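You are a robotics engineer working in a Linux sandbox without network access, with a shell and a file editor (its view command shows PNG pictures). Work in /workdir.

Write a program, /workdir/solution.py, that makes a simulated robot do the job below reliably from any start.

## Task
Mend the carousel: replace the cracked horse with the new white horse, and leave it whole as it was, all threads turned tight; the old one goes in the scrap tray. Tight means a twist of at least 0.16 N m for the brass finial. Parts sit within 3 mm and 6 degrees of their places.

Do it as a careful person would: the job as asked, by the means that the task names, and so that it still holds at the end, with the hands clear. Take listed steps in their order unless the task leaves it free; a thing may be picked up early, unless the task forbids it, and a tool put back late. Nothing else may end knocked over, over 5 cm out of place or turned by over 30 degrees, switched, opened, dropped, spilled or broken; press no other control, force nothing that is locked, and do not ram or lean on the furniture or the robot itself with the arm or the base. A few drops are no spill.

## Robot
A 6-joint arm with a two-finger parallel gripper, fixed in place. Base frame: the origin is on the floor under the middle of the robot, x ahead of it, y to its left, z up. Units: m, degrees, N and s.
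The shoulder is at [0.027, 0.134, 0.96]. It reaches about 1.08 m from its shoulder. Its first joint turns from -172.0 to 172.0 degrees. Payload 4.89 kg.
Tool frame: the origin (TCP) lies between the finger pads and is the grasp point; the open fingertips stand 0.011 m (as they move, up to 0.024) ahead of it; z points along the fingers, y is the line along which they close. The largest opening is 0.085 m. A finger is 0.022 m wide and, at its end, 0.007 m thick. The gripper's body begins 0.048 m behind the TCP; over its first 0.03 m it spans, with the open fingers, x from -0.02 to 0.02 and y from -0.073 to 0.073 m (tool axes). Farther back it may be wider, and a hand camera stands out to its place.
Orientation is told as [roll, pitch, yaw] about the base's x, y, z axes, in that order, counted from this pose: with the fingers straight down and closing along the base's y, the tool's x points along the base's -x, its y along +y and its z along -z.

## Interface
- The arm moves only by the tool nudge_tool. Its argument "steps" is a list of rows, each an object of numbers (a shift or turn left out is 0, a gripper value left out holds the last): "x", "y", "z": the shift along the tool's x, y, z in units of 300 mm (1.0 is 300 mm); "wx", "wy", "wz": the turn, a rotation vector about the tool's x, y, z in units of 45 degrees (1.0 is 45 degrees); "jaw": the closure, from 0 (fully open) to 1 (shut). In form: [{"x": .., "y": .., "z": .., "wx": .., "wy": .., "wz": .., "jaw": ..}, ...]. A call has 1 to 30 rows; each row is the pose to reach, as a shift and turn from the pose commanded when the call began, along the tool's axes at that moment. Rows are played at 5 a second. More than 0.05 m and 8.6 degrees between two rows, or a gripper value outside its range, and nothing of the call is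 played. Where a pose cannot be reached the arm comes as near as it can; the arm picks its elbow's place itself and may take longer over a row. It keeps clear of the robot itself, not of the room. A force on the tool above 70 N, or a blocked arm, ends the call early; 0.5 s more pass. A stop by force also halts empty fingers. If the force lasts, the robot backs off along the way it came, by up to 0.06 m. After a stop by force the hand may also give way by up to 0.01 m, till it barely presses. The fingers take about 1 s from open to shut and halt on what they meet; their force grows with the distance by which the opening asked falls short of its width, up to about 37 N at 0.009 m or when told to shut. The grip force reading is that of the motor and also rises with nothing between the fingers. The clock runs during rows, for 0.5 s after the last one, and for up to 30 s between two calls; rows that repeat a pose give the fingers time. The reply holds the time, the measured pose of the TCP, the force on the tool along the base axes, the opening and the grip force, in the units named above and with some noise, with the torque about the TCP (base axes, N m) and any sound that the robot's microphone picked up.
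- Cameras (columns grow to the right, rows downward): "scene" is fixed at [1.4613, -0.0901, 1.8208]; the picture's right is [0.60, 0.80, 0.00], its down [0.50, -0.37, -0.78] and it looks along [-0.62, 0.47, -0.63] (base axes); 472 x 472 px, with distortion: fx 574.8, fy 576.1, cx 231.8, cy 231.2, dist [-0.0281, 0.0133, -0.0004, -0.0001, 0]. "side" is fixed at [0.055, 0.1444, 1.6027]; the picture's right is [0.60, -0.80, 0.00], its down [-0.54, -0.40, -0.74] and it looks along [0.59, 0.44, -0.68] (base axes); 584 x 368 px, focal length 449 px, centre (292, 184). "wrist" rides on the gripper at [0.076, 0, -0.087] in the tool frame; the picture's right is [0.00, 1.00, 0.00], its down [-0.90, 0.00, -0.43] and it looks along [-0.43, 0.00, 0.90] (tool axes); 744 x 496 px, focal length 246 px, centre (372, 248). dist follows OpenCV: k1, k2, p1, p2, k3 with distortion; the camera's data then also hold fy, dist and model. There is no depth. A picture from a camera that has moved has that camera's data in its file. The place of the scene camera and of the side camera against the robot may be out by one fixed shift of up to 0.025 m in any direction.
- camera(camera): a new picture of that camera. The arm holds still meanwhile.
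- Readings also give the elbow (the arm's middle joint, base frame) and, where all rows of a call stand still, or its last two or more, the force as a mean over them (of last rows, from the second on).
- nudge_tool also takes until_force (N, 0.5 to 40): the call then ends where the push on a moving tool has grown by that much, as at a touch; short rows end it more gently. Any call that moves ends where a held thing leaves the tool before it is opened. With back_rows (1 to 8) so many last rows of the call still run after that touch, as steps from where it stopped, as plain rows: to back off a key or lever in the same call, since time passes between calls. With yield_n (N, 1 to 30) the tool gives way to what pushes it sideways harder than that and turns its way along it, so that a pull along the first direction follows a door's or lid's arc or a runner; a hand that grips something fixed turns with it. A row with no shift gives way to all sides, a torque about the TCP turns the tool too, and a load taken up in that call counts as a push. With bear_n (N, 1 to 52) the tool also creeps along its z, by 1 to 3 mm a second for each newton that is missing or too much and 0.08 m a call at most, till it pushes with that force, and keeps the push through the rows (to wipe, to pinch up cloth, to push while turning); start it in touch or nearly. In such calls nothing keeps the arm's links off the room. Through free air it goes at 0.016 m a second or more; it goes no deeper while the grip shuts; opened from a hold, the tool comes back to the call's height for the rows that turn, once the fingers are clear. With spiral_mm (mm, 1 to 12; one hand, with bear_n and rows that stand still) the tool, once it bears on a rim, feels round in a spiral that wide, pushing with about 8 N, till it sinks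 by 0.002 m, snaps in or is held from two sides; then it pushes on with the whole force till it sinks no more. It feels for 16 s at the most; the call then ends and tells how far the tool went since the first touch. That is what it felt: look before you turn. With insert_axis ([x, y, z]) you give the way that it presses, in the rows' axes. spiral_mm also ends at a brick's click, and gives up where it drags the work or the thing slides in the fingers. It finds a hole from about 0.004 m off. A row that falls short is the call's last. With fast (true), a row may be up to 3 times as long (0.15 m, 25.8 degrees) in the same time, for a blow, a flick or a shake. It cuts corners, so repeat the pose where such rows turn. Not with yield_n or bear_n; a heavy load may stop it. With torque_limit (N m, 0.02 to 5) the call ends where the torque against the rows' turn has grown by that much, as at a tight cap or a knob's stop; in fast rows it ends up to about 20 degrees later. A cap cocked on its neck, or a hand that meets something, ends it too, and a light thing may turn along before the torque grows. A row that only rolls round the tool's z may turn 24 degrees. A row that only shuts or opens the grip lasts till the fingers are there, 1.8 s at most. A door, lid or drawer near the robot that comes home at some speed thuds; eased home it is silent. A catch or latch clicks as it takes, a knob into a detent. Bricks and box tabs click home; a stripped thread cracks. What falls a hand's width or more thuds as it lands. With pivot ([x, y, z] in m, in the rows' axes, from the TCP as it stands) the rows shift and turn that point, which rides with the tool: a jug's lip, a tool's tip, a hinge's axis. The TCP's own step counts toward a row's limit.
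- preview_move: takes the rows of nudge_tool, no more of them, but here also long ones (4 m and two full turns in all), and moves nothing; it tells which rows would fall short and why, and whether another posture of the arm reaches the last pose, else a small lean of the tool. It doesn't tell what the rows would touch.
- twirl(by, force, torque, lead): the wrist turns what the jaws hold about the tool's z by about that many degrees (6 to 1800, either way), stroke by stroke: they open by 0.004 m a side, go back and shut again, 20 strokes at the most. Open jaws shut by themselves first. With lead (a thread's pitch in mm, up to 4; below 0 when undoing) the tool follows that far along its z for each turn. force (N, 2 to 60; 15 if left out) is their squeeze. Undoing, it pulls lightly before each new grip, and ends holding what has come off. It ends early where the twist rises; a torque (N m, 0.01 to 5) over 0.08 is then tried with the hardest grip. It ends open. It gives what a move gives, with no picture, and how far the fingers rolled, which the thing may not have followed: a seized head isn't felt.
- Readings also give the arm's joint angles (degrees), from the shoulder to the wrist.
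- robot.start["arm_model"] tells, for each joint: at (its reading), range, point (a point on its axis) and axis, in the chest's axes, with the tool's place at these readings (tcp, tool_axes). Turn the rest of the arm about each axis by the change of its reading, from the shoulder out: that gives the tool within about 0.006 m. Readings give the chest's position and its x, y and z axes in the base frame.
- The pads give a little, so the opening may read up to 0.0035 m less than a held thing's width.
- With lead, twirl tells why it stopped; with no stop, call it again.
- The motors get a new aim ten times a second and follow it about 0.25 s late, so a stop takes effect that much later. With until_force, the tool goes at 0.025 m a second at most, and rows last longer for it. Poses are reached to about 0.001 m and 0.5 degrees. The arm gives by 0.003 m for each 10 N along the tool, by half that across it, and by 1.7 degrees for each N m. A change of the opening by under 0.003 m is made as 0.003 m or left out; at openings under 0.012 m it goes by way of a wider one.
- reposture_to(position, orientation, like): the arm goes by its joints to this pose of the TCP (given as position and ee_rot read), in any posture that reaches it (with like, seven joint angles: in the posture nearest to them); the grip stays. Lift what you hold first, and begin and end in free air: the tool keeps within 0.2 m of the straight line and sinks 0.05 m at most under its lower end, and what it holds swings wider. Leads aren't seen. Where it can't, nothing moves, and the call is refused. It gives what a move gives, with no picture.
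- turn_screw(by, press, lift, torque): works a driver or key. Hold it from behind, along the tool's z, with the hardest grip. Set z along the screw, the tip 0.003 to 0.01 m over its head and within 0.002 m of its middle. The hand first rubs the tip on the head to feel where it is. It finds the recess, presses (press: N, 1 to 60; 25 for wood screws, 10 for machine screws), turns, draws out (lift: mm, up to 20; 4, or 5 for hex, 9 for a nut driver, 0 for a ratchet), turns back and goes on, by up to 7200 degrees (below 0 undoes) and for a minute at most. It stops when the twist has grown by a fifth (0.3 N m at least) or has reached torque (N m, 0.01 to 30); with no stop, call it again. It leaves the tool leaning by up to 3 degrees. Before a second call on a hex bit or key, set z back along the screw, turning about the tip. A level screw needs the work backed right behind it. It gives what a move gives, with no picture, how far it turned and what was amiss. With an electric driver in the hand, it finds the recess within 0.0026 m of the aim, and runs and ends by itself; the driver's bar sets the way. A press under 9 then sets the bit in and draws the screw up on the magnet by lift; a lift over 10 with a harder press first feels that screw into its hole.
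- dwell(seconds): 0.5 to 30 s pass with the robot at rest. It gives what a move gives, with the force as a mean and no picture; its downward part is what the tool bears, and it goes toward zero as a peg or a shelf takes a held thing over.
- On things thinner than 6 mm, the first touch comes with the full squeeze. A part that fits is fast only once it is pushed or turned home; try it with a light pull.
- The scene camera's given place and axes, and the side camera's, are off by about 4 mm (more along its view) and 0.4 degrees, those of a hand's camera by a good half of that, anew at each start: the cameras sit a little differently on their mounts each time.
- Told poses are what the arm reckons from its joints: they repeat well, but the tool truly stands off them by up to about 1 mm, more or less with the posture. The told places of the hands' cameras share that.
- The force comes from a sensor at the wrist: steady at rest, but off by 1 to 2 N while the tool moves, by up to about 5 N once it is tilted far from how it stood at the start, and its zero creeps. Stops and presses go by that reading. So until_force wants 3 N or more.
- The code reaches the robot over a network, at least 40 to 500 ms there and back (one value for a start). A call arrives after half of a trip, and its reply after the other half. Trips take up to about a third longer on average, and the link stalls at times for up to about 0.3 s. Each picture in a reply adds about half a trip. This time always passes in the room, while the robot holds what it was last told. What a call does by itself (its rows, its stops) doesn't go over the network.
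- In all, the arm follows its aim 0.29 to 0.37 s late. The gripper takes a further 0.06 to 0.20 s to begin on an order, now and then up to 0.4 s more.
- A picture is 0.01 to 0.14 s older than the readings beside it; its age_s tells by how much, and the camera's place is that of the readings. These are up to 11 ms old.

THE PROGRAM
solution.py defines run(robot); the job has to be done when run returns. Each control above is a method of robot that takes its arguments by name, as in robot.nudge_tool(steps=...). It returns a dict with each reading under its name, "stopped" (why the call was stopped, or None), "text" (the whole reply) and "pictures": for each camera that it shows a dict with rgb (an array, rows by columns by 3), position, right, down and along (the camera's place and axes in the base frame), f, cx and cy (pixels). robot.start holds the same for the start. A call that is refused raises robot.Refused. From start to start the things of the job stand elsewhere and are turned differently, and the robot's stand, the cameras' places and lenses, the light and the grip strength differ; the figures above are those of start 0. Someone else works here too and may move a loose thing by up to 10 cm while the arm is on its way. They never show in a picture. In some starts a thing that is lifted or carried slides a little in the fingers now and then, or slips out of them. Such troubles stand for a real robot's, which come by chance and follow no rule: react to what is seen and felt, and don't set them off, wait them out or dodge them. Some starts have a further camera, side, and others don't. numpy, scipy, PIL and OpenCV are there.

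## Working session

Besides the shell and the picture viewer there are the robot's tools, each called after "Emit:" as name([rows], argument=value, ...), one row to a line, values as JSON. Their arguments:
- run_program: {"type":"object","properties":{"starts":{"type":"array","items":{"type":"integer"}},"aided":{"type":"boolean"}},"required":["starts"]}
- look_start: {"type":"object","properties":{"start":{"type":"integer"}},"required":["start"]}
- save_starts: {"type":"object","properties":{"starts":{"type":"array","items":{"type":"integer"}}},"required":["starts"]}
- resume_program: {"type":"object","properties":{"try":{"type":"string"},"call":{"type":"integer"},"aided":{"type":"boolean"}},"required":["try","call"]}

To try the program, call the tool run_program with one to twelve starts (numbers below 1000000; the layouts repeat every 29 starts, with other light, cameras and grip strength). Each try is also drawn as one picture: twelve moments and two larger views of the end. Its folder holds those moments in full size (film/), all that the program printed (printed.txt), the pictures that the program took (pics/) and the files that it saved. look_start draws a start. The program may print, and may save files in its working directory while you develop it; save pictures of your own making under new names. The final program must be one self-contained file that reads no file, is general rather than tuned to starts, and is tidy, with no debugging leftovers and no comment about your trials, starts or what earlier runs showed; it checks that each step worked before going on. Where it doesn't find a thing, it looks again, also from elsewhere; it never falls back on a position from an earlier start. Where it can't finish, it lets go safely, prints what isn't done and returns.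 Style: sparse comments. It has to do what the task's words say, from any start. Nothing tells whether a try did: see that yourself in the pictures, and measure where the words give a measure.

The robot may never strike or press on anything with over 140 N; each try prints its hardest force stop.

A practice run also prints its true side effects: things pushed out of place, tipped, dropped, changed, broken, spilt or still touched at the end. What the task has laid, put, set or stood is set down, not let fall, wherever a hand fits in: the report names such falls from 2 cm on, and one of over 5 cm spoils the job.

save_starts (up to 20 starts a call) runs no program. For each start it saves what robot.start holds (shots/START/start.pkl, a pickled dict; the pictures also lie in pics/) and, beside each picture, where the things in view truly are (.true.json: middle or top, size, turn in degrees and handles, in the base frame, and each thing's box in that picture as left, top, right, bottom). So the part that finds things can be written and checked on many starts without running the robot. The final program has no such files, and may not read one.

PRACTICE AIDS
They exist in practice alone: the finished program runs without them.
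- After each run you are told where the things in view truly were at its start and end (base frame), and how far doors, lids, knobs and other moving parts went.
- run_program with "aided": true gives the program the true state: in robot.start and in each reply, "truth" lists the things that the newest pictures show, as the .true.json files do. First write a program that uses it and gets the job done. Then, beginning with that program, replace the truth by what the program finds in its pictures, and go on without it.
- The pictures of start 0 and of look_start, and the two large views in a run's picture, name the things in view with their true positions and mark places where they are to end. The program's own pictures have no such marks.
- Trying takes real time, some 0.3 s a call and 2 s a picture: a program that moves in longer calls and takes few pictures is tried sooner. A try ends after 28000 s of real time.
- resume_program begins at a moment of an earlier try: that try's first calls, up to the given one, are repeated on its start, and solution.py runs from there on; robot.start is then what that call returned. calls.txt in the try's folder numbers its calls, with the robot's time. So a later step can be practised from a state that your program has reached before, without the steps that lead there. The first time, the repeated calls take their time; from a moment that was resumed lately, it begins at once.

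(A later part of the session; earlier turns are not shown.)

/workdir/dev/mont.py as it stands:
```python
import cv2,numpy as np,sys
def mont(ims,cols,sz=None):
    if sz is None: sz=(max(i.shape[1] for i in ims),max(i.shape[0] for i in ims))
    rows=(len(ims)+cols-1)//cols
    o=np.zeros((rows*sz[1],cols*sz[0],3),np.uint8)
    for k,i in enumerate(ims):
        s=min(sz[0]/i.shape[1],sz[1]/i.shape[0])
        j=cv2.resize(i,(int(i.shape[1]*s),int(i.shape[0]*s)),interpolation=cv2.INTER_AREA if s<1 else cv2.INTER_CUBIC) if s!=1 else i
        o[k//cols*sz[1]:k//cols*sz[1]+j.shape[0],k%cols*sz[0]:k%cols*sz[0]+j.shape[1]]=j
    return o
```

View /workdir/dev/m1.png

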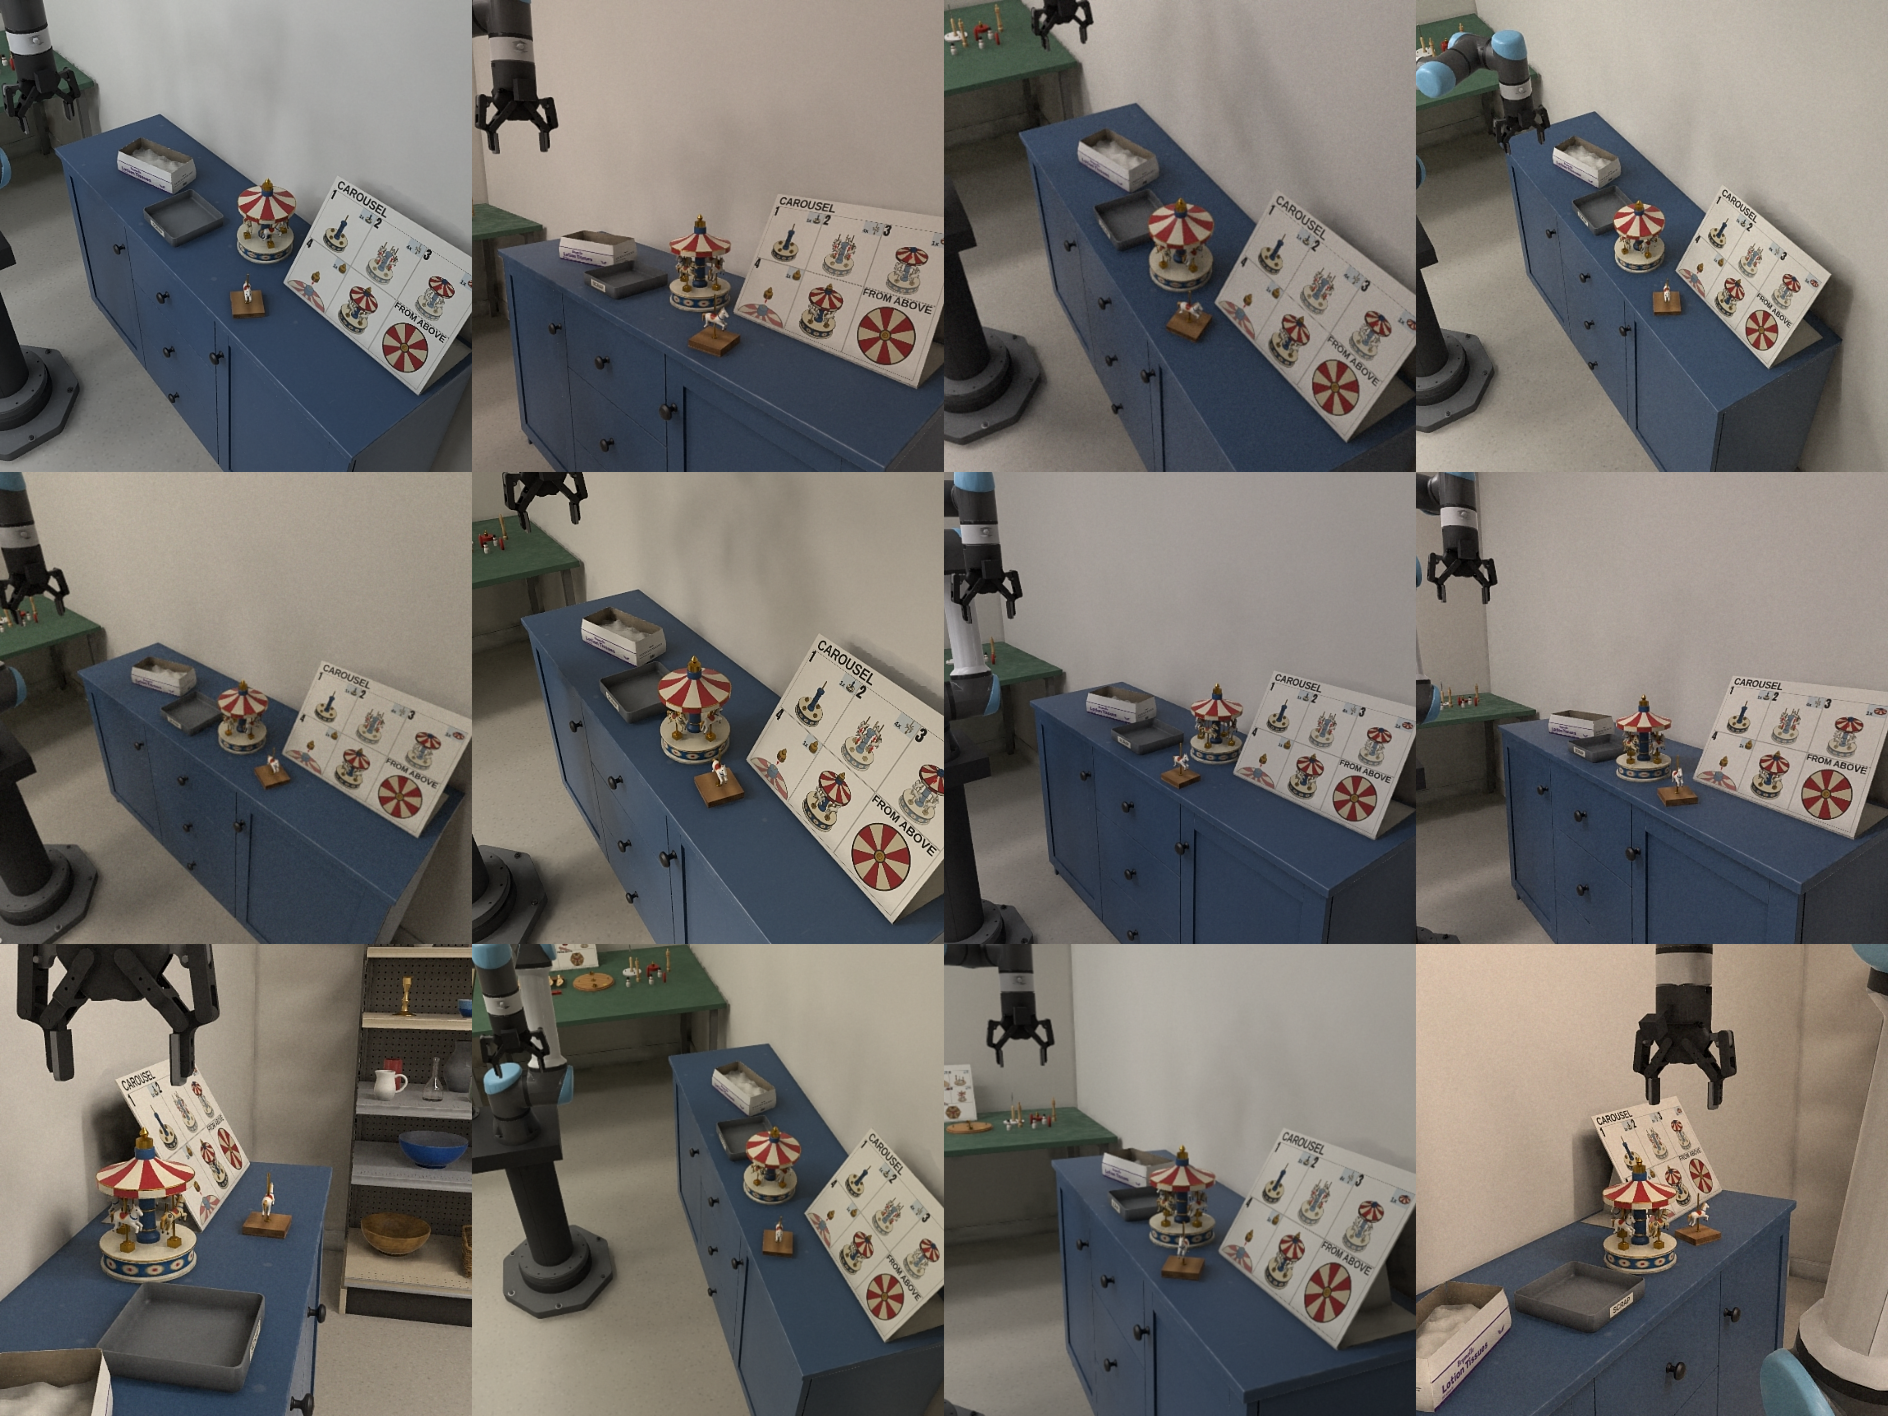

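View /workdir/dev/m3.png

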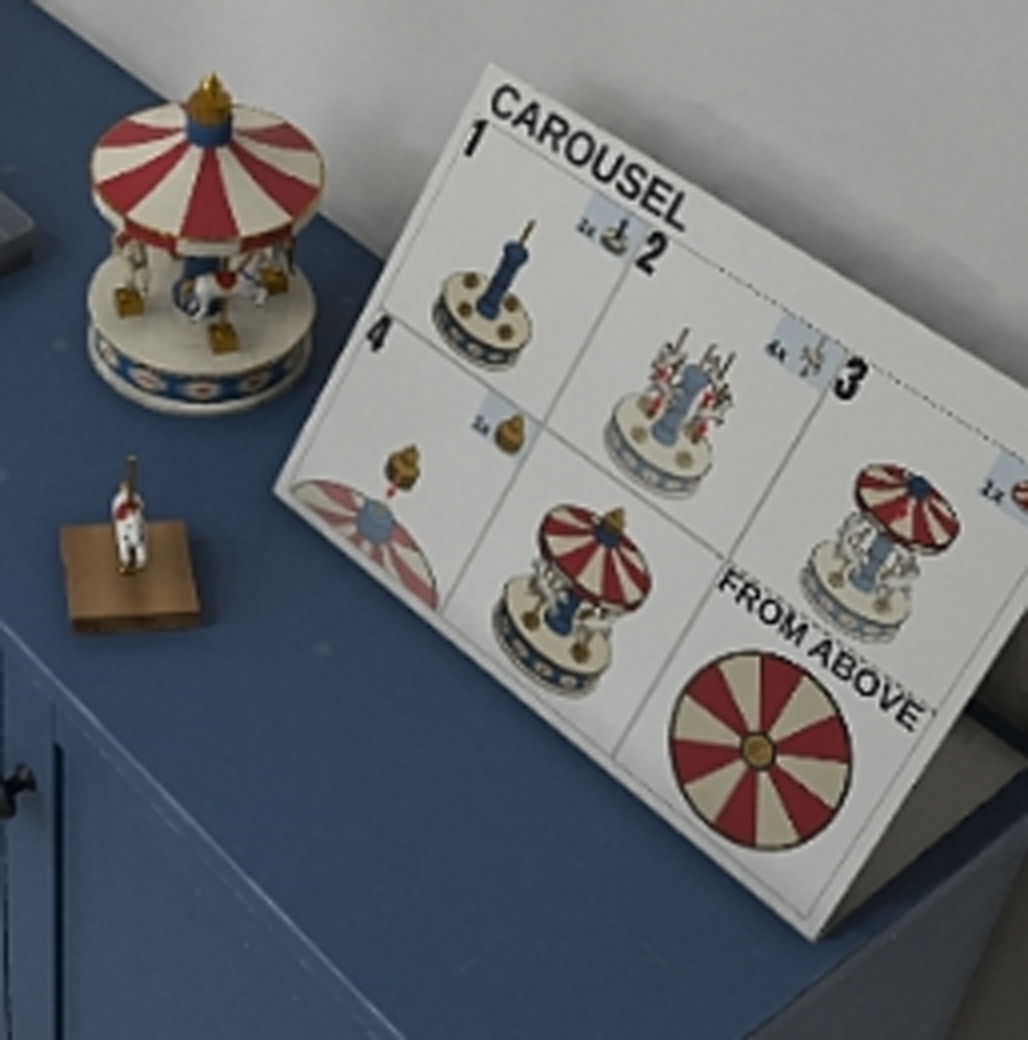

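```bash
cd /workdir; cat > dev/base.py <<'E'
import numpy as np, pickle, cv2
from scipy.spatial.transform import Rotation as Rot
R0 = np.diag([-1.0, 1.0, -1.0])
CAM_P = np.array([0.076, 0, -0.087])
def rz(a):
    return Rot.from_euler('z', a, degrees=True).as_matrix()
def down(yaw, tilt=0.0):
    return rz(yaw) @ Rot.from_euler('y', tilt, degrees=True).as_matrix() @ R0
class Arm:
    def __init__(s, robot):
        s.r = robot; s.take(robot.start); s.n = 0
    def take(s, rep):
        s.rep = rep
        s.p = np.array(rep['position'], float)
        s.R = Rot.from_euler('xyz', rep['ee_rot'], degrees=True).as_matrix() @ R0
        return rep
    def show(s, tag=''):
        r = s.rep
        print(tag, 't', r['time'], r['position'], r['ee_rot'], 'F', r['force'], 'T', r['torque'], 'w', r['width'], r['grasp_force'], r['stopped'], list(r.get('pictures') or []))
    def move(s, p=None, R=None, jaw=None, step=0.04, turn=8.0, hold=2, **kw):
        while True:
            pp = s.p if p is None else np.array(p, float)
            RR = s.R if R is None else R
            d = s.R.T @ (pp - s.p)
            w = Rot.from_matrix(s.R.T @ RR).as_rotvec(degrees=True)
            n = max(1, int(np.ceil(max(np.linalg.norm(d) / step, np.linalg.norm(w) / turn))))
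            m = min(n, 30 - hold)
            rows = []
            for k in list(range(1, m + 1)) + [m] * hold:
                row = dict(zip(('x', 'y', 'z', 'wx', 'wy', 'wz'), map(float, np.r_[d / 0.3, w / 45] * k / n)))
                if jaw is not None: row['jaw'] = jaw
                rows.append(row)
            rep = s.take(s.r.nudge_tool(steps=rows, **kw))
            if m == n or rep['stopped']: return rep
    def grip(s, jaw, n=3):
        return s.take(s.r.nudge_tool(steps=[{'jaw': jaw}] * n))
    def pic(s, name=None, cam='wrist'):
        rep = s.r.camera(camera=cam)
        p = rep['pictures'][cam]
        if name: pickle.dump(dict(pic=p, truth=rep.get('truth'), p=s.p, R=s.R, width=s.rep['width']), open(name + '.pkl', 'wb'))
        return p
def truth(robot_rep, name):
    return [t for t in robot_rep['truth'] if t['name'] == name]
def look_pose(target, dist, yaw, tilt):
    R = down(yaw, tilt)
    along = R @ np.array([-0.4305, 0, 0.9026])
    return np.array(target) - dist * along - R @ CAM_P, R
E
cat > dev/e1.py <<'E'
def run(robot):
    a = Arm(robot)
    print(robot.start['truth'] if not isinstance(robot.start['truth'],dict) else list(robot.start['truth']))
    c = np.array(truth(robot.start, 'carousel base')[0]['centre'])
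    h = np.array([t for t in truth(robot.start, 'white horse') if t['centre'][2] < 0.87][0]['centre'])
    a.move([c[0], c[1]-0.1, 1.15], down(90)); a.show()
    print(a.rep['text'])
    a.pic('a0')
    a.move([c[0], c[1], 1.06], down(90)); a.show(); a.pic('a1')
    a.move([c[0], c[1]-0.2, 1.1], down(90)); a.show()
    p, R = look_pose([c[0], c[1], 0.9], 0.24, 70, -35)
    a.move(p, R); a.show(); a.pic('a2'); print(a.rep['joint angles'])
    p, R = look_pose([c[0], c[1], 0.88], 0.23, 70, -50)
    a.move(p, R); a.show(); a.pic('a3'); print(a.rep['joint angles'])
    a.move([h[0]-0.05, h[1]-0.1, 1.05], down(60)); a.show()
    p, R = look_pose(h, 0.17, 60, -30)
    a.move(p, R); a.show(); a.pic('a4')
    a.move([h[0], h[1], 0.95], down(58)); a.show(); a.pic('a5')
E
cat dev/base.py dev/e1.py > solution.py
```

```text
(no output)
```

Emit:
run_program(starts=[0], aided=true)

```text
start 0: the program ran to its end; ended at 19 s after 14 calls; force stops 0; side effects: none; picture: runs/003_start0/film.png
truly, at the start (base frame, m): carousel base middle [0.573, 0.685, 0.899], turned -23.0 degrees; white horse middle [0.722, 0.509, 0.855], turned -32.0 degrees; white horse middle [0.619, 0.666, 0.891], turned 67.0 degrees; white horse middle [0.592, 0.731, 0.891], turned 157.0 degrees; white horse middle [0.526, 0.704, 0.891], turned -113.0 degrees; striped canopy middle [0.573, 0.685, 0.961], turned -23.0 degrees; brass finial middle [0.573, 0.685, 1.004], turned -23.0 degrees; cracked horse middle [0.554, 0.639, 0.891], turned -23.0 degrees; scrap tray top [0.355, 0.565, 0.804], turned 0.0 degrees
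truly, at the end (base frame, m): carousel base middle [0.573, 0.685, 0.899], turned -23.0 degrees; white horse middle [0.722, 0.509, 0.855], turned -32.0 degrees; white horse middle [0.619, 0.666, 0.891], turned 67.0 degrees; white horse middle [0.592, 0.731, 0.891], turned 157.0 degrees; white horse middle [0.526, 0.704, 0.891], turned -113.0 degrees; striped canopy middle [0.573, 0.685, 0.961], turned -23.0 degrees; brass finial middle [0.573, 0.685, 1.004], turned -23.0 degrees; cracked horse middle [0.554, 0.639, 0.891], turned -23.0 degrees; scrap tray top [0.355, 0.565, 0.804], turned 0.0 degrees; wooden block middle [0.722, 0.51, 0.808], turned -32.0 degrees; leaflet middle [0.922, 0.73, 0.933], turned 1.0 degrees; scrap tray middle [0.355, 0.565, 0.817], turned 0.0 degrees; top wrapping sideboard drawer middle [0.45, 0.574, 0.63], slid to 0.0 (shut 0.0, open 0.308)
truly, parts that move: top wrapping sideboard drawer slides from 0 (shut) to 308 (open) mm: 0 at the start, 0 to 0 on the way, 0 at the end
0.722, 0.509, 0.855], 'size': [0.06, 0.015, 0.101], 'yaw': -32.0, 'tilt': 0, 'foot_top_z': [0.805, 0.906]}, {'name': 'white horse', 'centre': [0.619, 0.666, 0.891], 'size': [0.06, 0.015, 0.101], 'yaw': 67.0, 'tilt': 0, 'foot_top_z': [0.841, 0.942]}, {'name': 'white horse', 'centre': [0.592, 0.731, 0.891], 'size': [0.06, 0.015, 0.101], 'yaw': 157.0, 'tilt': 0, 'foot_top_z': [0.841, 0.942]}, {'name': 'white horse', 'centre': [0.526, 0.704, 0.891], 'size': [0.06, 0.015, 0.101], 'yaw': -113.0, 'tilt': 0, 'foot_top_z': [0.841, 0.942]}, {'name': 'striped canopy', 'centre': [0.573, 0.685, 0.961], 'size': [0.149, 0.149, 0.055], 'yaw': -23.0, 'tilt': 0, 'foot_top_z': [0.934, 0.989]}, {'name': 'brass finial', 'centre': [0.573, 0.685, 1.004], 'size': [0.025, 0.025, 0.03],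 'yaw': -23.0, 'tilt': 0, 'foot_top_z': [0.989, 1.019]}, {'name': 'cracked horse', 'centre': [0.554, 0.639, 0.891], 'size': [0.06, 0.015, 0.101], 'yaw': -23.0, 'tilt': 0, 'foot_top_z': [0.841, 0.942]}, {'name': 'scrap tray', 'top': [0.355, 0.565, 0.804], 'size': [0.164, 0.164], 'yaw': 0.0}]
 t 3.5 [0.5719, 0.585, 1.1501] [-0.1, -0.1, 90.1] F [-0.2, -0.4, 0.0] T [0.07, -0.05, 0.01] w 0.0852 0.1 None []
time: 3.5
position: [0.5719, 0.585, 1.1501]
ee_rot: [-0.1, -0.1, 90.1]
force: [-0.2, -0.4, 0.0]
mean force: [-0.18, -0.11, 0.53]
torque: [0.07, -0.05, 0.01]
width: 0.0852
grasp_force: 0.1
joint angles: [38.9, 43.6, 0.0, 28.0, 71.7, 90.0, -51.2]
elbow: [0.284, 0.189, 1.268]
joints allow a turn about the tool's z of: [220.0, -120.0]
chest position: [-0.0001, -0.0002, 0.9601]
chest axes: [[1.0, 0.0, 0.0], [0.0, 1.0, 0.0], [0.0, 0.0, 1.0]]
 t 5.7 [0.572, 0.6831, 1.0588] [0.1, -0.3, 90.0] F [0.3, -0.4, 0.2] T [0.06, 0.03, 0.01] w 0.0852 0.1 None []
 t 8.1 [0.5738, 0.4868, 1.1025] [0.0, 0.3, 90.0] F [-0.3, 0.0, 0.3] T [0.0, -0.03, 0.03] w 0.0852 0.0 None []
 t 10.3 [0.5405, 0.5939, 0.9908] [-0.1, -34.9, 69.9] F [1.8, -4.4, -1.5] T [0.61, 0.15, 0.32] w 0.0852 0.0 None []
[34.8, 27.3, 0.0, 93.0, 150.1, 70.9, -29.9]
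 t 11.9 [0.5357, 0.5847, 0.9397] [-0.1, -49.9, 70.4] F [3.1, -4.9, -2.5] T [0.67, 0.16, 0.58] w 0.0852 0.0 None []
[31.5, 32.7, 0.0, 105.0, 180.5, 61.4, -27.4]
 t 14.5 [0.6714, 0.4078, 1.049] [0.2, -0.1, 60.0] F [-0.4, 0.3, -0.2] T [-0.02, -0.06, 0.01] w 0.0852 0.0 None []
 t 16.4 [0.7076, 0.4822, 0.9138] [0.2, -29.9, 59.9] F [1.8, -2.8, -1.8] T [0.44, 0.13, 0.27] w 0.0852 0.1 None []
 t 18.4 [0.7217, 0.5097, 0.9499] [-0.3, -0.1, 57.9] F [-0.1, 0.4, -0.2] T [-0.03, -0.01, -0.01] w 0.0852 0.0 None []
```

```bash
cd /workdir; ls -R runs/003_start0; cat runs/003_start0/calls.txt | cut -c1-150 | head -5; python3 -c "
import sys;sys.path.insert(0,'dev')
from mont import *
import glob
f=sorted(glob.glob('runs/003_start0/pics/*wrist.png'))
print(f)
cv2.imwrite('dev/m1.png',mont([cv2.imread(x) for x in f[-6:]],2))
"
```

```text
runs/003_start0:
a0.pkl
a1.pkl
a2.pkl
a3.pkl
a4.pkl
a5.pkl
calls.txt
film
film.png
pics
printed.txt
solution.py

runs/003_start0/film:
00_0s.png
01_0s.png
02_6s.png
03_6s.png
04_6s.png
05_12s.png
06_12s.png
07_18s.png
08_18s.png
09_18s.png
10_19s.png
11_19s.png

runs/003_start0/pics:
000_scene.json
000_scene.png
000_side.json
000_side.png
000_wrist.json
000_wrist.png
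002_wrist.json
002_wrist.png
005_wrist.json
005_wrist.png
008_wrist.json
008_wrist.png
011_wrist.json
011_wrist.png
014_wrist.json
014_wrist.png
017_wrist.json
017_wrist.png
1 3.5 s nudge_tool
2 3.6 s camera
3 5.7 s nudge_tool
4 5.7 s camera
5 8.1 s nudge_tool
['runs/003_start0/pics/000_wrist.png', 'runs/003_start0/pics/002_wrist.png', 'runs/003_start0/pics/005_wrist.png', 'runs/003_start0/pics/008_wrist.png', 'runs/003_start0/pics/011_wrist.png', 'runs/003_start0/pics/014_wrist.png', 'runs/003_start0/pics/017_wrist.png']
```

View /workdir/dev/m1.png

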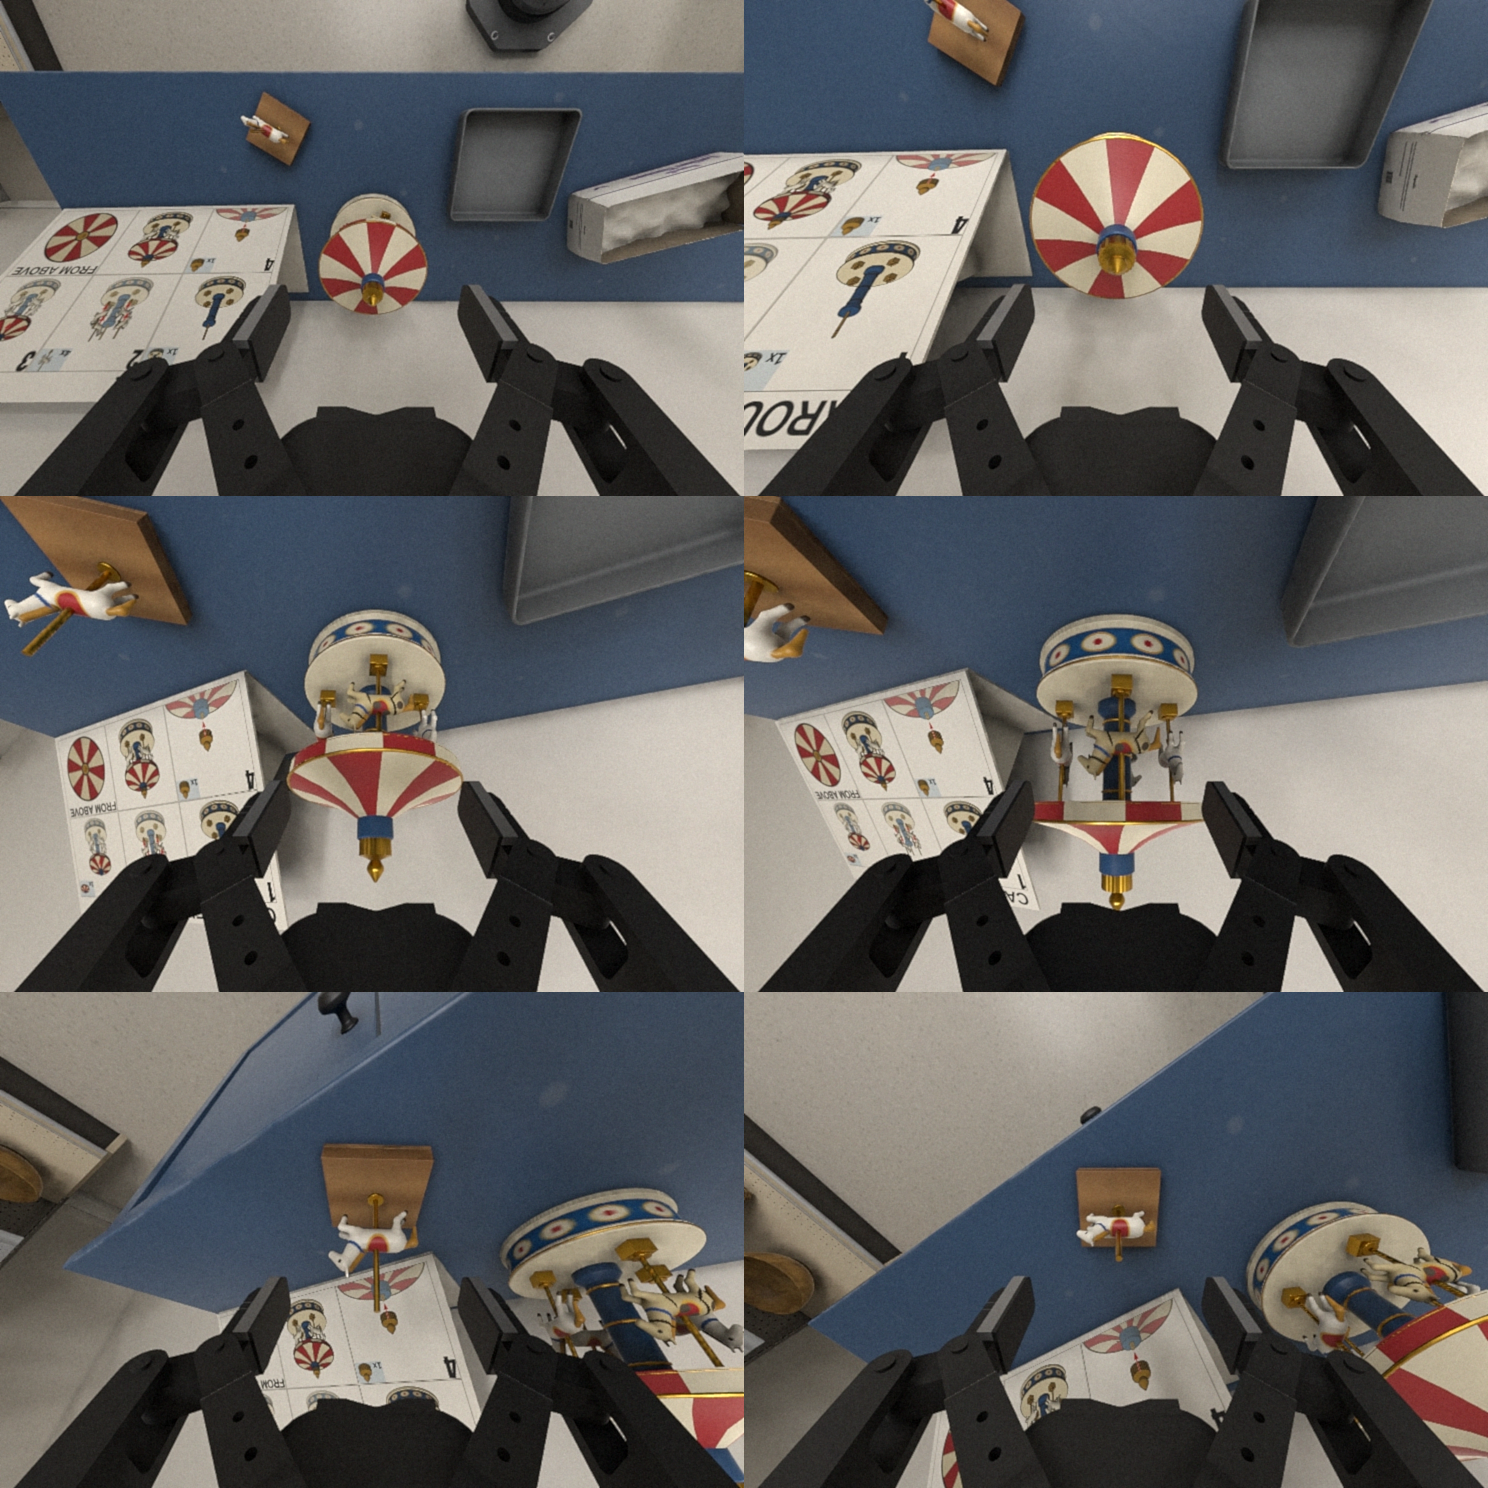

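```bash
cd /workdir; python3 -c "
import sys;sys.path.insert(0,'dev')
from mont import *
d='runs/003_start0/pics/'
def c(n,x,y,w,h,s): return cv2.resize(cv2.imread(d+n+'_wrist.png')[y:y+h,x:x+w][::-1,::-1],None,fx=s,fy=s,interpolation=cv2.INTER_CUBIC)
cv2.imwrite('dev/m1.png',mont([c('011',272,110,200,310,3),c('008',275,100,200,310,3),c('014',300,130,150,232,4)],3))
"
```

```text
(no output)
```

View /workdir/dev/m1.png

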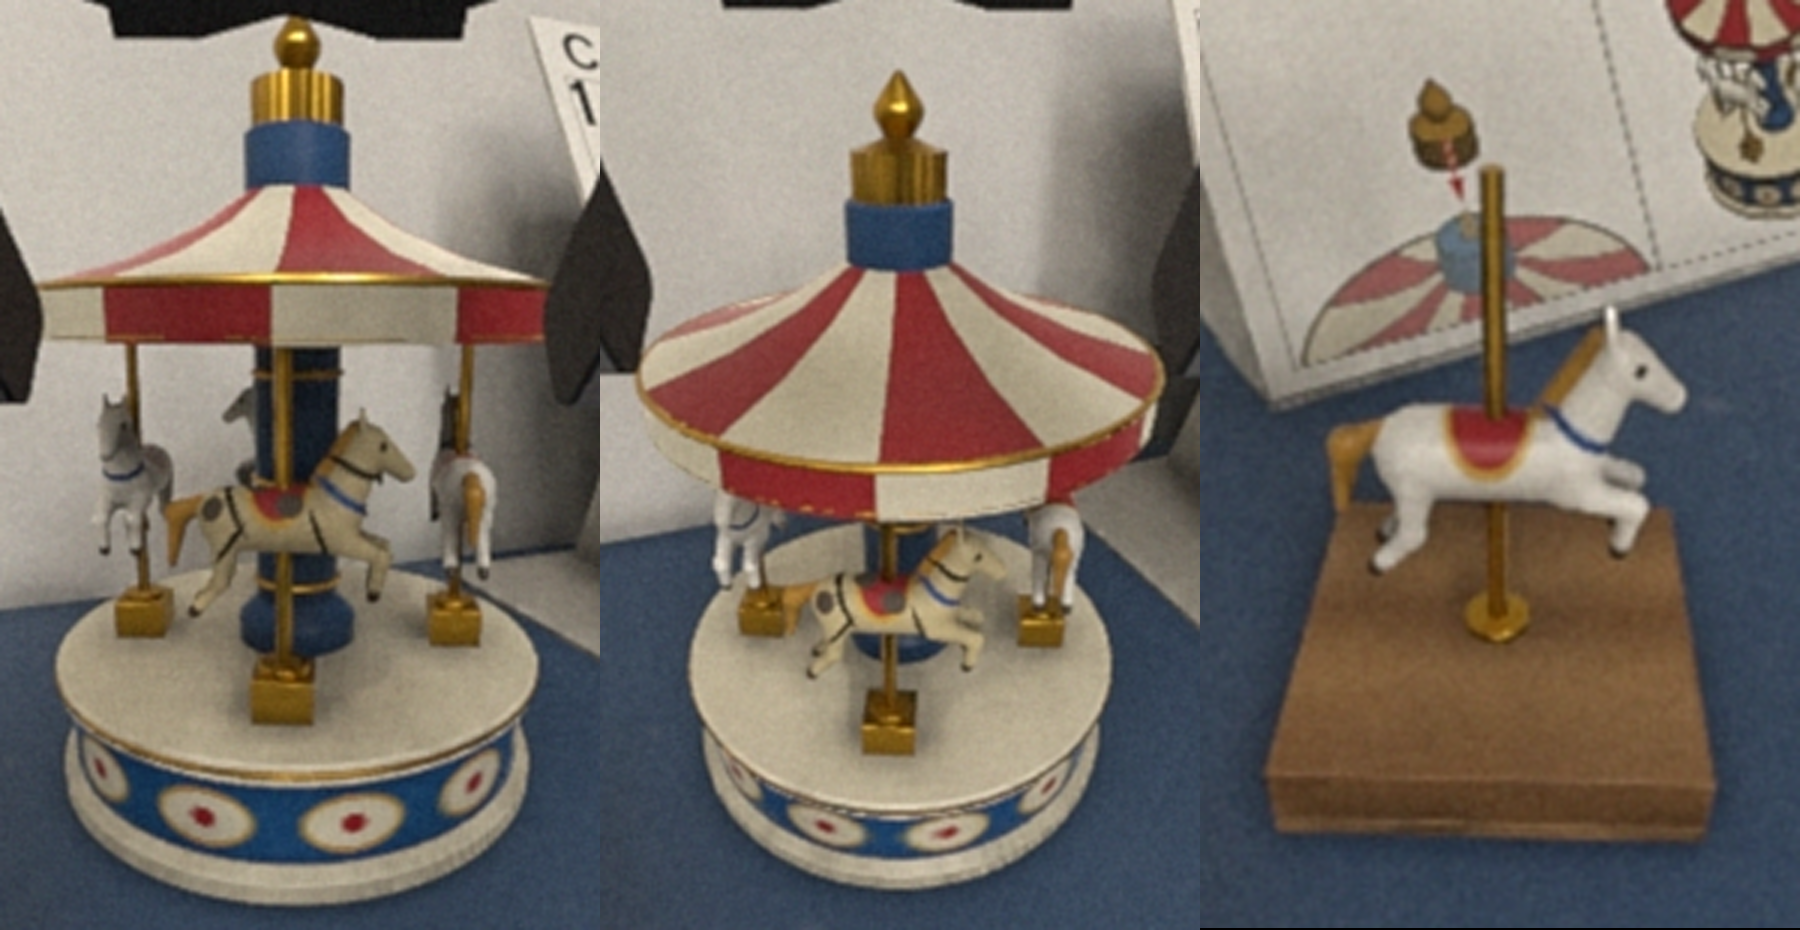

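```bash
cd /workdir; cat > dev/e2.py <<'E'
def tr(a, names=None):
    rep = a.r.camera(camera='scene')
    for t in rep['truth']:
        if names is None or t['name'] in names: print('   ', t['name'], t.get('centre'), t.get('yaw'), t.get('tilt'), t.get('foot_top_z'))
def run(robot):
    a = Arm(robot)
    c = np.array(truth(robot.start, 'carousel base')[0]['centre'])
    a.move([c[0], c[1], 1.10], down(67), jaw=0.45); a.show()
    a.move([c[0], c[1], 1.0145], down(67), step=0.02); a.show()
    a.move([c[0], c[1], 1.0145], down(67), step=0.02); a.show(); a.pic('a0')
    for k in range(6):
        rep = a.take(robot.twirl(by=-360, force=30, lead=-1.5)); print(rep['text'].split('\n')[0], {k: v for k, v in rep.items() if k not in ('text','joint angles','elbow','chest position','chest axes','truth')})
        if k == 0: print(rep['text'])
        tr(a, ['brass finial', 'carousel base', 'striped canopy'])
        if rep['grasp_force'] > 5: break
    a.pic('a1')
E
cat dev/base.py dev/e2.py > solution.py
```

```text
(no output)
```

Emit:
run_program(starts=[0], aided=true)

```text
start 0: the program ran to its end; ended at 246 s after 17 calls; force stops 0; side effects: none; picture: runs/004_start0/film.png
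truly, at the start (base frame, m): carousel base middle [0.573, 0.685, 0.899], turned -23.0 degrees; white horse middle [0.722, 0.509, 0.855], turned -32.0 degrees; white horse middle [0.619, 0.666, 0.891], turned 67.0 degrees; white horse middle [0.592, 0.731, 0.891], turned 157.0 degrees; white horse middle [0.526, 0.704, 0.891], turned -113.0 degrees; striped canopy middle [0.573, 0.685, 0.961], turned -23.0 degrees; brass finial middle [0.573, 0.685, 1.004], turned -23.0 degrees; cracked horse middle [0.554, 0.639, 0.891], turned -23.0 degrees; scrap tray top [0.355, 0.565, 0.804], turned 0.0 degrees
truly, at the end (base frame, m): carousel base middle [0.573, 0.685, 0.899], turned -23.0 degrees; white horse middle [0.722, 0.509, 0.855], turned -32.0 degrees; white horse middle [0.619, 0.666, 0.891], turned 67.0 degrees; white horse middle [0.591, 0.731, 0.891], turned 157.0 degrees; white horse middle [0.526, 0.704, 0.891], turned -113.0 degrees; striped canopy middle [0.573, 0.685, 0.961], turned -23.0 degrees; brass finial middle [0.573, 0.685, 1.01], turned -26.0 degrees; cracked horse middle [0.554, 0.639, 0.891], turned -23.0 degrees; scrap tray top [0.355, 0.565, 0.804], turned 0.0 degrees; wooden block middle [0.722, 0.51, 0.808], turned -32.0 degrees; scrap tray middle [0.355, 0.565, 0.817], turned 0.0 degrees; leaflet middle [0.922, 0.73, 0.933], turned 1.0 degrees; top wrapping sideboard drawer middle [0.45, 0.574, 0.63], slid to 0.0 (shut 0.0, open 0.308)
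truly, parts that move: top wrapping sideboard drawer slides from 0 (shut) to 308 (open) mm: 0 at the start, 0 to 0 on the way, 0 at the end
[0.934, 0.989]
    brass finial [0.573, 0.685, 1.005] -23.0 0 [0.99, 1.02]
time: 84.7 {'stopped': None, 'time': 84.7, 'position': [0.5727, 0.6855, 1.0164], 'ee_rot': [0.8, 0.0, 67.5], 'force': [0.1, -0.3, -0.1], 'mean force': [-0.27, -0.32, -0.4], 'torque': [0.05, 0.01, 0.0], 'width': 0.0384, 'grasp_force': 0.1, 'fingers rolled': -360.0, 'strokes': 4, 'pictures': {}}
    carousel base [0.573, 0.685, 0.899] -23.0 0 [0.8, 0.998]
    striped canopy [0.573, 0.685, 0.961] -23.0 0 [0.934, 0.989]
    brass finial [0.573, 0.685, 1.006] -23.0 0 [0.991, 1.021]
time: 125.0 {'stopped': None, 'time': 125.0, 'position': [0.5729, 0.6848, 1.0185], 'ee_rot': [1.3, -0.3, 67.6], 'force': [0.2, -0.6, -0.4], 'mean force': [0.06, -0.27, -0.37], 'torque': [0.08, 0.03, 0.0], 'width': 0.0384, 'grasp_force': 0.1, 'fingers rolled': -360.0, 'strokes': 4, 'pictures': {}}
    carousel base [0.573, 0.685, 0.899] -23.0 0 [0.8, 0.998]
    striped canopy [0.573, 0.685, 0.961] -23.0 0 [0.934, 0.989]
    brass finial [0.573, 0.685, 1.007] -24.0 0 [0.992, 1.022]
time: 165.6 {'stopped': None, 'time': 165.6, 'position': [0.5728, 0.6844, 1.0203], 'ee_rot': [2.0, -0.8, 68.3], 'force': [-0.2, -0.5, -0.2], 'mean force': [-0.06, -0.47, -0.25], 'torque': [0.08, -0.04, 0.01], 'width': 0.0384, 'grasp_force': 0.0, 'fingers rolled': -360.0, 'strokes': 4, 'pictures': {}}
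    carousel base [0.573, 0.685, 0.899] -23.0 0 [0.8, 0.998]
    striped canopy [0.573, 0.685, 0.961] -23.0 0 [0.934, 0.989]
    brass finial [0.573, 0.685, 1.008] -23.0 0 [0.993, 1.023]
time: 205.6 {'stopped': None, 'time': 205.6, 'position': [0.5731, 0.685, 1.0215], 'ee_rot': [1.8, -0.7, 68.4], 'force': [-0.1, -0.6, -0.4], 'mean force': [-0.05, -0.57, -0.17], 'torque': [0.08, 0.0, 0.02], 'width': 0.0384, 'grasp_force': 0.0, 'fingers rolled': -360.0, 'strokes': 4, 'pictures': {}}
    carousel base [0.573, 0.685, 0.899] -23.0 0 [0.8, 0.998]
    striped canopy [0.573, 0.685, 0.961] -23.0 0 [0.934, 0.989]
    brass finial [0.573, 0.685, 1.009] -24.0 0 [0.994, 1.024]
time: 245.7 {'stopped': None, 'time': 245.7, 'position': [0.5729, 0.685, 1.0227], 'ee_rot': [1.6, -0.8, 68.4], 'force': [0.7, -1.1, -0.3], 'mean force': [0.36, -0.62, -0.45], 'torque': [0.16, 0.1, 0.02], 'width': 0.0384, 'grasp_force': 0.0, 'fingers rolled': -360.0, 'strokes': 4, 'pictures': {}}
    carousel base [0.573, 0.685, 0.899] -23.0 0 [0.8, 0.998]
    striped canopy [0.573, 0.685, 0.961] -23.0 0 [0.934, 0.989]
    brass finial [0.573, 0.685, 1.01] -26.0 0 [0.995, 1.025]
```

```bash
cd /workdir; head -24 runs/004_start0/printed.txt | cut -c1-260; ls -la --time-style=full-iso runs/004_start0 | head -12
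```

```text
 t 3.4 [0.563, 0.6602, 1.1074] [-0.2, -0.3, 63.7] F [0.0, 0.2, 0.0] T [-0.01, -0.02, -0.01] w 0.0473 0.1 None []
 t 5.5 [0.5728, 0.6847, 1.015] [0.1, 0.2, 66.5] F [-0.2, -0.6, 0.5] T [0.08, -0.04, -0.01] w 0.0473 0.1 None []
 t 6.8 [0.5733, 0.6855, 1.014] [-0.1, -0.3, 67.1] F [0.2, -0.1, 0.1] T [0.02, 0.02, 0.02] w 0.0473 0.0 None []
time: 46.0 {'stopped': None, 'time': 46.0, 'position': [0.5728, 0.6857, 1.0155], 'ee_rot': [0.4, 0.0, 67.4], 'force': [0.3, 0.0, 0.1], 'mean force': [0.08, -0.04, 0.21], 'torque': [0.0, 0.04, 0.01], 'width': 0.0384, 'grasp_force': 0.2, 'fingers rolled': -360.0
time: 46.0
position: [0.5728, 0.6857, 1.0155]
ee_rot: [0.4, 0.0, 67.4]
force: [0.3, 0.0, 0.1]
mean force: [0.08, -0.04, 0.21]
torque: [0.0, 0.04, 0.01]
width: 0.0384
grasp_force: 0.2
joint angles: [44.1, 58.1, 0.0, 21.2, 79.1, 89.6, -23.3]
elbow: [0.3139, 0.256, 1.1849]
chest position: [-0.0001, -0.0002, 0.9601]
chest axes: [[1.0, 0.0, 0.0], [0.0, 1.0, 0.0], [0.0, 0.0, 1.0]]
fingers rolled: -360.0
strokes: 4
    carousel base [0.573, 0.685, 0.899] -23.0 0 [0.8, 0.998]
    striped canopy [0.573, 0.685, 0.961] -23.0 0 [0.934, 0.989]
    brass finial [0.573, 0.685, 1.005] -23.0 0 [0.99, 1.02]
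time: 84.7 {'stopped': None, 'time': 84.7, 'position': [0.5727, 0.6855, 1.0164], 'ee_rot': [0.8, 0.0, 67.5], 'force': [0.1, -0.3, -0.1], 'mean force': [-0.27, -0.32, -0.4], 'torque': [0.05, 0.01, 0.0], 'width': 0.0384, 'grasp_force': 0.1, 'fingers rolled': -36
    carousel base [0.573, 0.685, 0.899] -23.0 0 [0.8, 0.998]
    striped canopy [0.573, 0.685, 0.961] -23.0 0 [0.934, 0.989]
total 3168
drwxr-xr-x 4 agent agent    4096 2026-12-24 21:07:09.361660168 +0000 .
drwxr-xr-x 4 agent agent    4096 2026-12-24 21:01:59.941648859 +0000 ..
-rw-r--r-- 1 agent agent 1109523 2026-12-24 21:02:06.885649112 +0000 a0.pkl
-rw-r--r-- 1 agent agent 1109523 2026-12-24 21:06:55.480379390 +0000 a1.pkl
-rw-r--r-- 1 agent agent     291 1970-01-01 00:00:00.000000000 +0000 calls.txt
drwxr-xr-x 2 agent agent    4096 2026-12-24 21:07:09.349660167 +0000 film
-rw-r--r-- 1 agent agent  991991 1970-01-01 00:00:00.000000000 +0000 film.png
drwxr-xr-x 2 agent agent    4096 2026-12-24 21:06:55.459888332 +0000 pics
-rw-r--r-- 1 agent agent    3650 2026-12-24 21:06:54.637659630 +0000 printed.txt
-rw-r--r-- 1 agent agent    3178 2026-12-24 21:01:59.947061866 +0000 solution.py
```

```bash
cd /workdir; cat >> dev/base.py <<'E'
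def tr(a, names=None, cam='scene'):
    rep = a.r.camera(camera=cam)
    for t in rep['truth']:
        if names is None or any(n in t['name'] for n in names): print('   ', t['name'], t.get('centre'), t.get('yaw'), t.get('tilt'), t.get('foot_top_z'))
def roll(a, deg, dz=0.0, jaw=None, step=24.0, hold=1, **kw):
    n = int(np.ceil(abs(deg) / step))
    rows = [{'wz': deg * k / n / 45, 'z': dz * k / n / 0.3} for k in list(range(1, n + 1)) + [n] * hold]
    return a.take(a.r.nudge_tool(steps=rows, **kw))
def jw(w): return float(np.clip(1 - w / 0.085, 0, 1))
E
cat > dev/e2.py <<'E'
def run(robot):
    a = Arm(robot)
    c = np.array(truth(robot.start, 'carousel base')[0]['centre'])
    a.move([c[0], c[1], 1.08], down(-30), jaw=jw(0.036), hold=4); a.show()
    print(a.rep.keys())
    q6 = a.rep['joint angles'][6]
    roll(a, 160 - q6); a.show(); print(a.rep['joint angles'])
    yaw = a.rep['ee_rot'][2]
    a.move([c[0], c[1], 1.0145], down(yaw), step=0.02, hold=3); a.show()
    a.move([c[0], c[1], 1.0145], down(yaw), step=0.02); a.show()
    for k in range(12):
        a.grip(1.0, 1); a.show('grip')
        try:
            roll(a, -320, -0.0009)
        except robot.Refused as e:
            print(e); roll(a, -320)
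        a.show('rolled')
        a.take(robot.nudge_tool(steps=[{'z': -0.002 / 0.3}] * 4)); a.show('pull'); print(a.rep['mean force'])
        if a.rep['mean force'][2] > -2.0 and k > 3: break
        a.take(robot.nudge_tool(steps=[{'z': 0.002 / 0.3}] * 1)); a.show('back')
        a.grip(jw(0.034), 1); a.show('open')
        roll(a, 320); a.show('ret')
        if k % 2: tr(a, ['finial', 'base'])
    a.move(a.p + [0, 0, 0.03], step=0.005, until_force=5); a.show('lift')
    a.pic('a1'); tr(a, ['finial', 'base'])
E
cat dev/base.py dev/e2.py > solution.py
```

```text
(no output)
```

Emit:
run_program(starts=[0], aided=true)

```text
start 0: the program ran to its end; ended at 92 s after 49 calls; force stops 0; side effects: carousel finial is still touched; picture: runs/005_start0/film.png
truly, at the start (base frame, m): carousel base middle [0.573, 0.685, 0.899], turned -23.0 degrees; white horse middle [0.722, 0.509, 0.855], turned -32.0 degrees; white horse middle [0.619, 0.666, 0.891], turned 67.0 degrees; white horse middle [0.592, 0.731, 0.891], turned 157.0 degrees; white horse middle [0.526, 0.704, 0.891], turned -113.0 degrees; striped canopy middle [0.573, 0.685, 0.961], turned -23.0 degrees; brass finial middle [0.573, 0.685, 1.004], turned -23.0 degrees; cracked horse middle [0.554, 0.639, 0.891], turned -23.0 degrees; scrap tray top [0.355, 0.565, 0.804], turned 0.0 degrees
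truly, at the end (base frame, m): carousel base middle [0.573, 0.685, 0.899], turned -23.0 degrees; white horse middle [0.722, 0.509, 0.855], turned -32.0 degrees; white horse middle [0.62, 0.666, 0.891], turned 67.0 degrees; white horse middle [0.592, 0.731, 0.891], turned 157.0 degrees; white horse middle [0.527, 0.704, 0.891], turned -113.0 degrees; striped canopy middle [0.573, 0.685, 0.961], turned -23.0 degrees; brass finial middle [0.573, 0.685, 1.041], turned 56.0 degrees; cracked horse middle [0.554, 0.639, 0.891], turned -23.0 degrees; scrap tray top [0.355, 0.565, 0.804], turned 0.0 degrees; wooden block middle [0.722, 0.51, 0.808], turned -32.0 degrees; scrap tray middle [0.355, 0.565, 0.817], turned 0.0 degrees; leaflet middle [0.922, 0.73, 0.933], turned 1.0 degrees
truly, parts that move: top wrapping sideboard drawer slides from 0 (shut) to 308 (open) mm: 0 at the start, 0 to 0 on the way, 0 at the end
[0.05, -0.02, 0.01] w 0.0343 0.0 None []
ret t 58.3 [0.5736, 0.6852, 1.0183] [0.0, 0.0, -116.4] F [0.2, -0.3, -0.4] T [0.05, 0.03, 0.01] w 0.0343 0.0 None []
    carousel base [0.573, 0.685, 0.899] -23.0 0 [0.8, 0.998]
    brass finial [0.573, 0.685, 1.008] 177.0 0 [0.993, 1.023]
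grip t 59.9 [0.5732, 0.6854, 1.0185] [-0.1, 0.0, -116.3] F [-1.3, 0.5, 0.2] T [0.08, 0.07, 0.0] w 0.0252 36.9 None []
rolled t 63.5 [0.5734, 0.6854, 1.0193] [0.1, 0.1, -156.6] F [-0.8, 0.1, -0.1] T [0.1, -0.07, 0.0] w 0.0252 37.3 None []
pull t 65.0 [0.5735, 0.6854, 1.0193] [0.1, 0.0, -156.6] F [-1.8, -2.1, -5.9] T [0.06, -0.07, 0.03] w 0.0252 36.9 None []
[-1.43, -1.66, -4.67]
back t 65.9 [0.5734, 0.6854, 1.0193] [0.1, 0.0, -156.6] F [-1.1, -1.5, -0.2] T [0.06, -0.02, 0.03] w 0.0252 36.9 None []
open t 67.2 [0.5735, 0.6854, 1.0193] [0.1, 0.0, -156.6] F [-0.5, -0.5, -0.6] T [0.07, -0.08, 0.0] w 0.034 0.0 None []
ret t 70.9 [0.5736, 0.6854, 1.0189] [-0.1, -0.1, -116.4] F [0.0, -0.2, 0.3] T [0.03, -0.02, 0.02] w 0.034 0.1 None []
grip t 72.2 [0.5733, 0.6856, 1.019] [-0.2, -0.1, -116.4] F [-1.3, 0.0, 0.7] T [0.13, 0.0, 0.0] w 0.0248 37.1 None []
rolled t 75.9 [0.5733, 0.6855, 1.0199] [0.0, 0.1, -156.6] F [-0.3, 0.0, 0.5] T [0.15, 0.0, -0.02] w 0.0248 37.2 None []
pull t 77.4 [0.5733, 0.6855, 1.0199] [0.1, 0.1, -156.7] F [-1.5, -1.8, -5.9] T [0.06, -0.05, 0.0] w 0.0248 36.8 None []
[-1.23, -1.57, -4.83]
back t 78.3 [0.5733, 0.6855, 1.0199] [0.1, 0.1, -156.7] F [-0.5, -1.1, -0.1] T [0.04, 0.0, -0.01] w 0.0248 36.4 None []
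open t 79.4 [0.5734, 0.6855, 1.0199] [0.1, 0.1, -156.7] F [-0.2, -0.3, -0.1] T [0.06, -0.04, -0.01] w 0.0336 0.1 None []
ret t 83.1 [0.5734, 0.6854, 1.02] [0.0, -0.3, -116.4] F [0.1, -0.4, 0.5] T [0.08, 0.02, 0.01] w 0.0336 0.0 None []
    carousel base [0.573, 0.685, 0.899] -23.0 0 [0.8, 0.998]
    brass finial [0.573, 0.685, 1.009] 96.0 0 [0.994, 1.024]
grip t 84.4 [0.5731, 0.6856, 1.0201] [0.0, -0.3, -116.3] F [-1.6, 0.5, 0.2] T [0.08, 0.01, 0.02] w 0.0252 37.0 None []
rolled t 88.1 [0.5734, 0.6852, 1.0207] [0.2, 0.1, -156.4] F [-0.4, -0.6, -0.1] T [0.09, -0.01, 0.01] w 0.0252 37.3 None []
pull t 89.6 [0.5734, 0.6853, 1.0224] [0.2, 0.1, -156.5] F [-0.3, -0.4, -0.8] T [0.08, -0.02, 0.0] w 0.0252 36.7 None []
[-0.24, -0.48, -0.64]
lift t 92.1 [0.5734, 0.6849, 1.0522] [0.2, 0.1, -156.5] F [0.5, -0.5, -1.0] T [0.06, 0.08, 0.0] w 0.0252 37.0 None []
    carousel base [0.573, 0.685, 0.899] -23.0 0 [0.8, 0.998]
    brass finial [0.573, 0.685, 1.041] 56.0 0 [1.026, 1.057]
```

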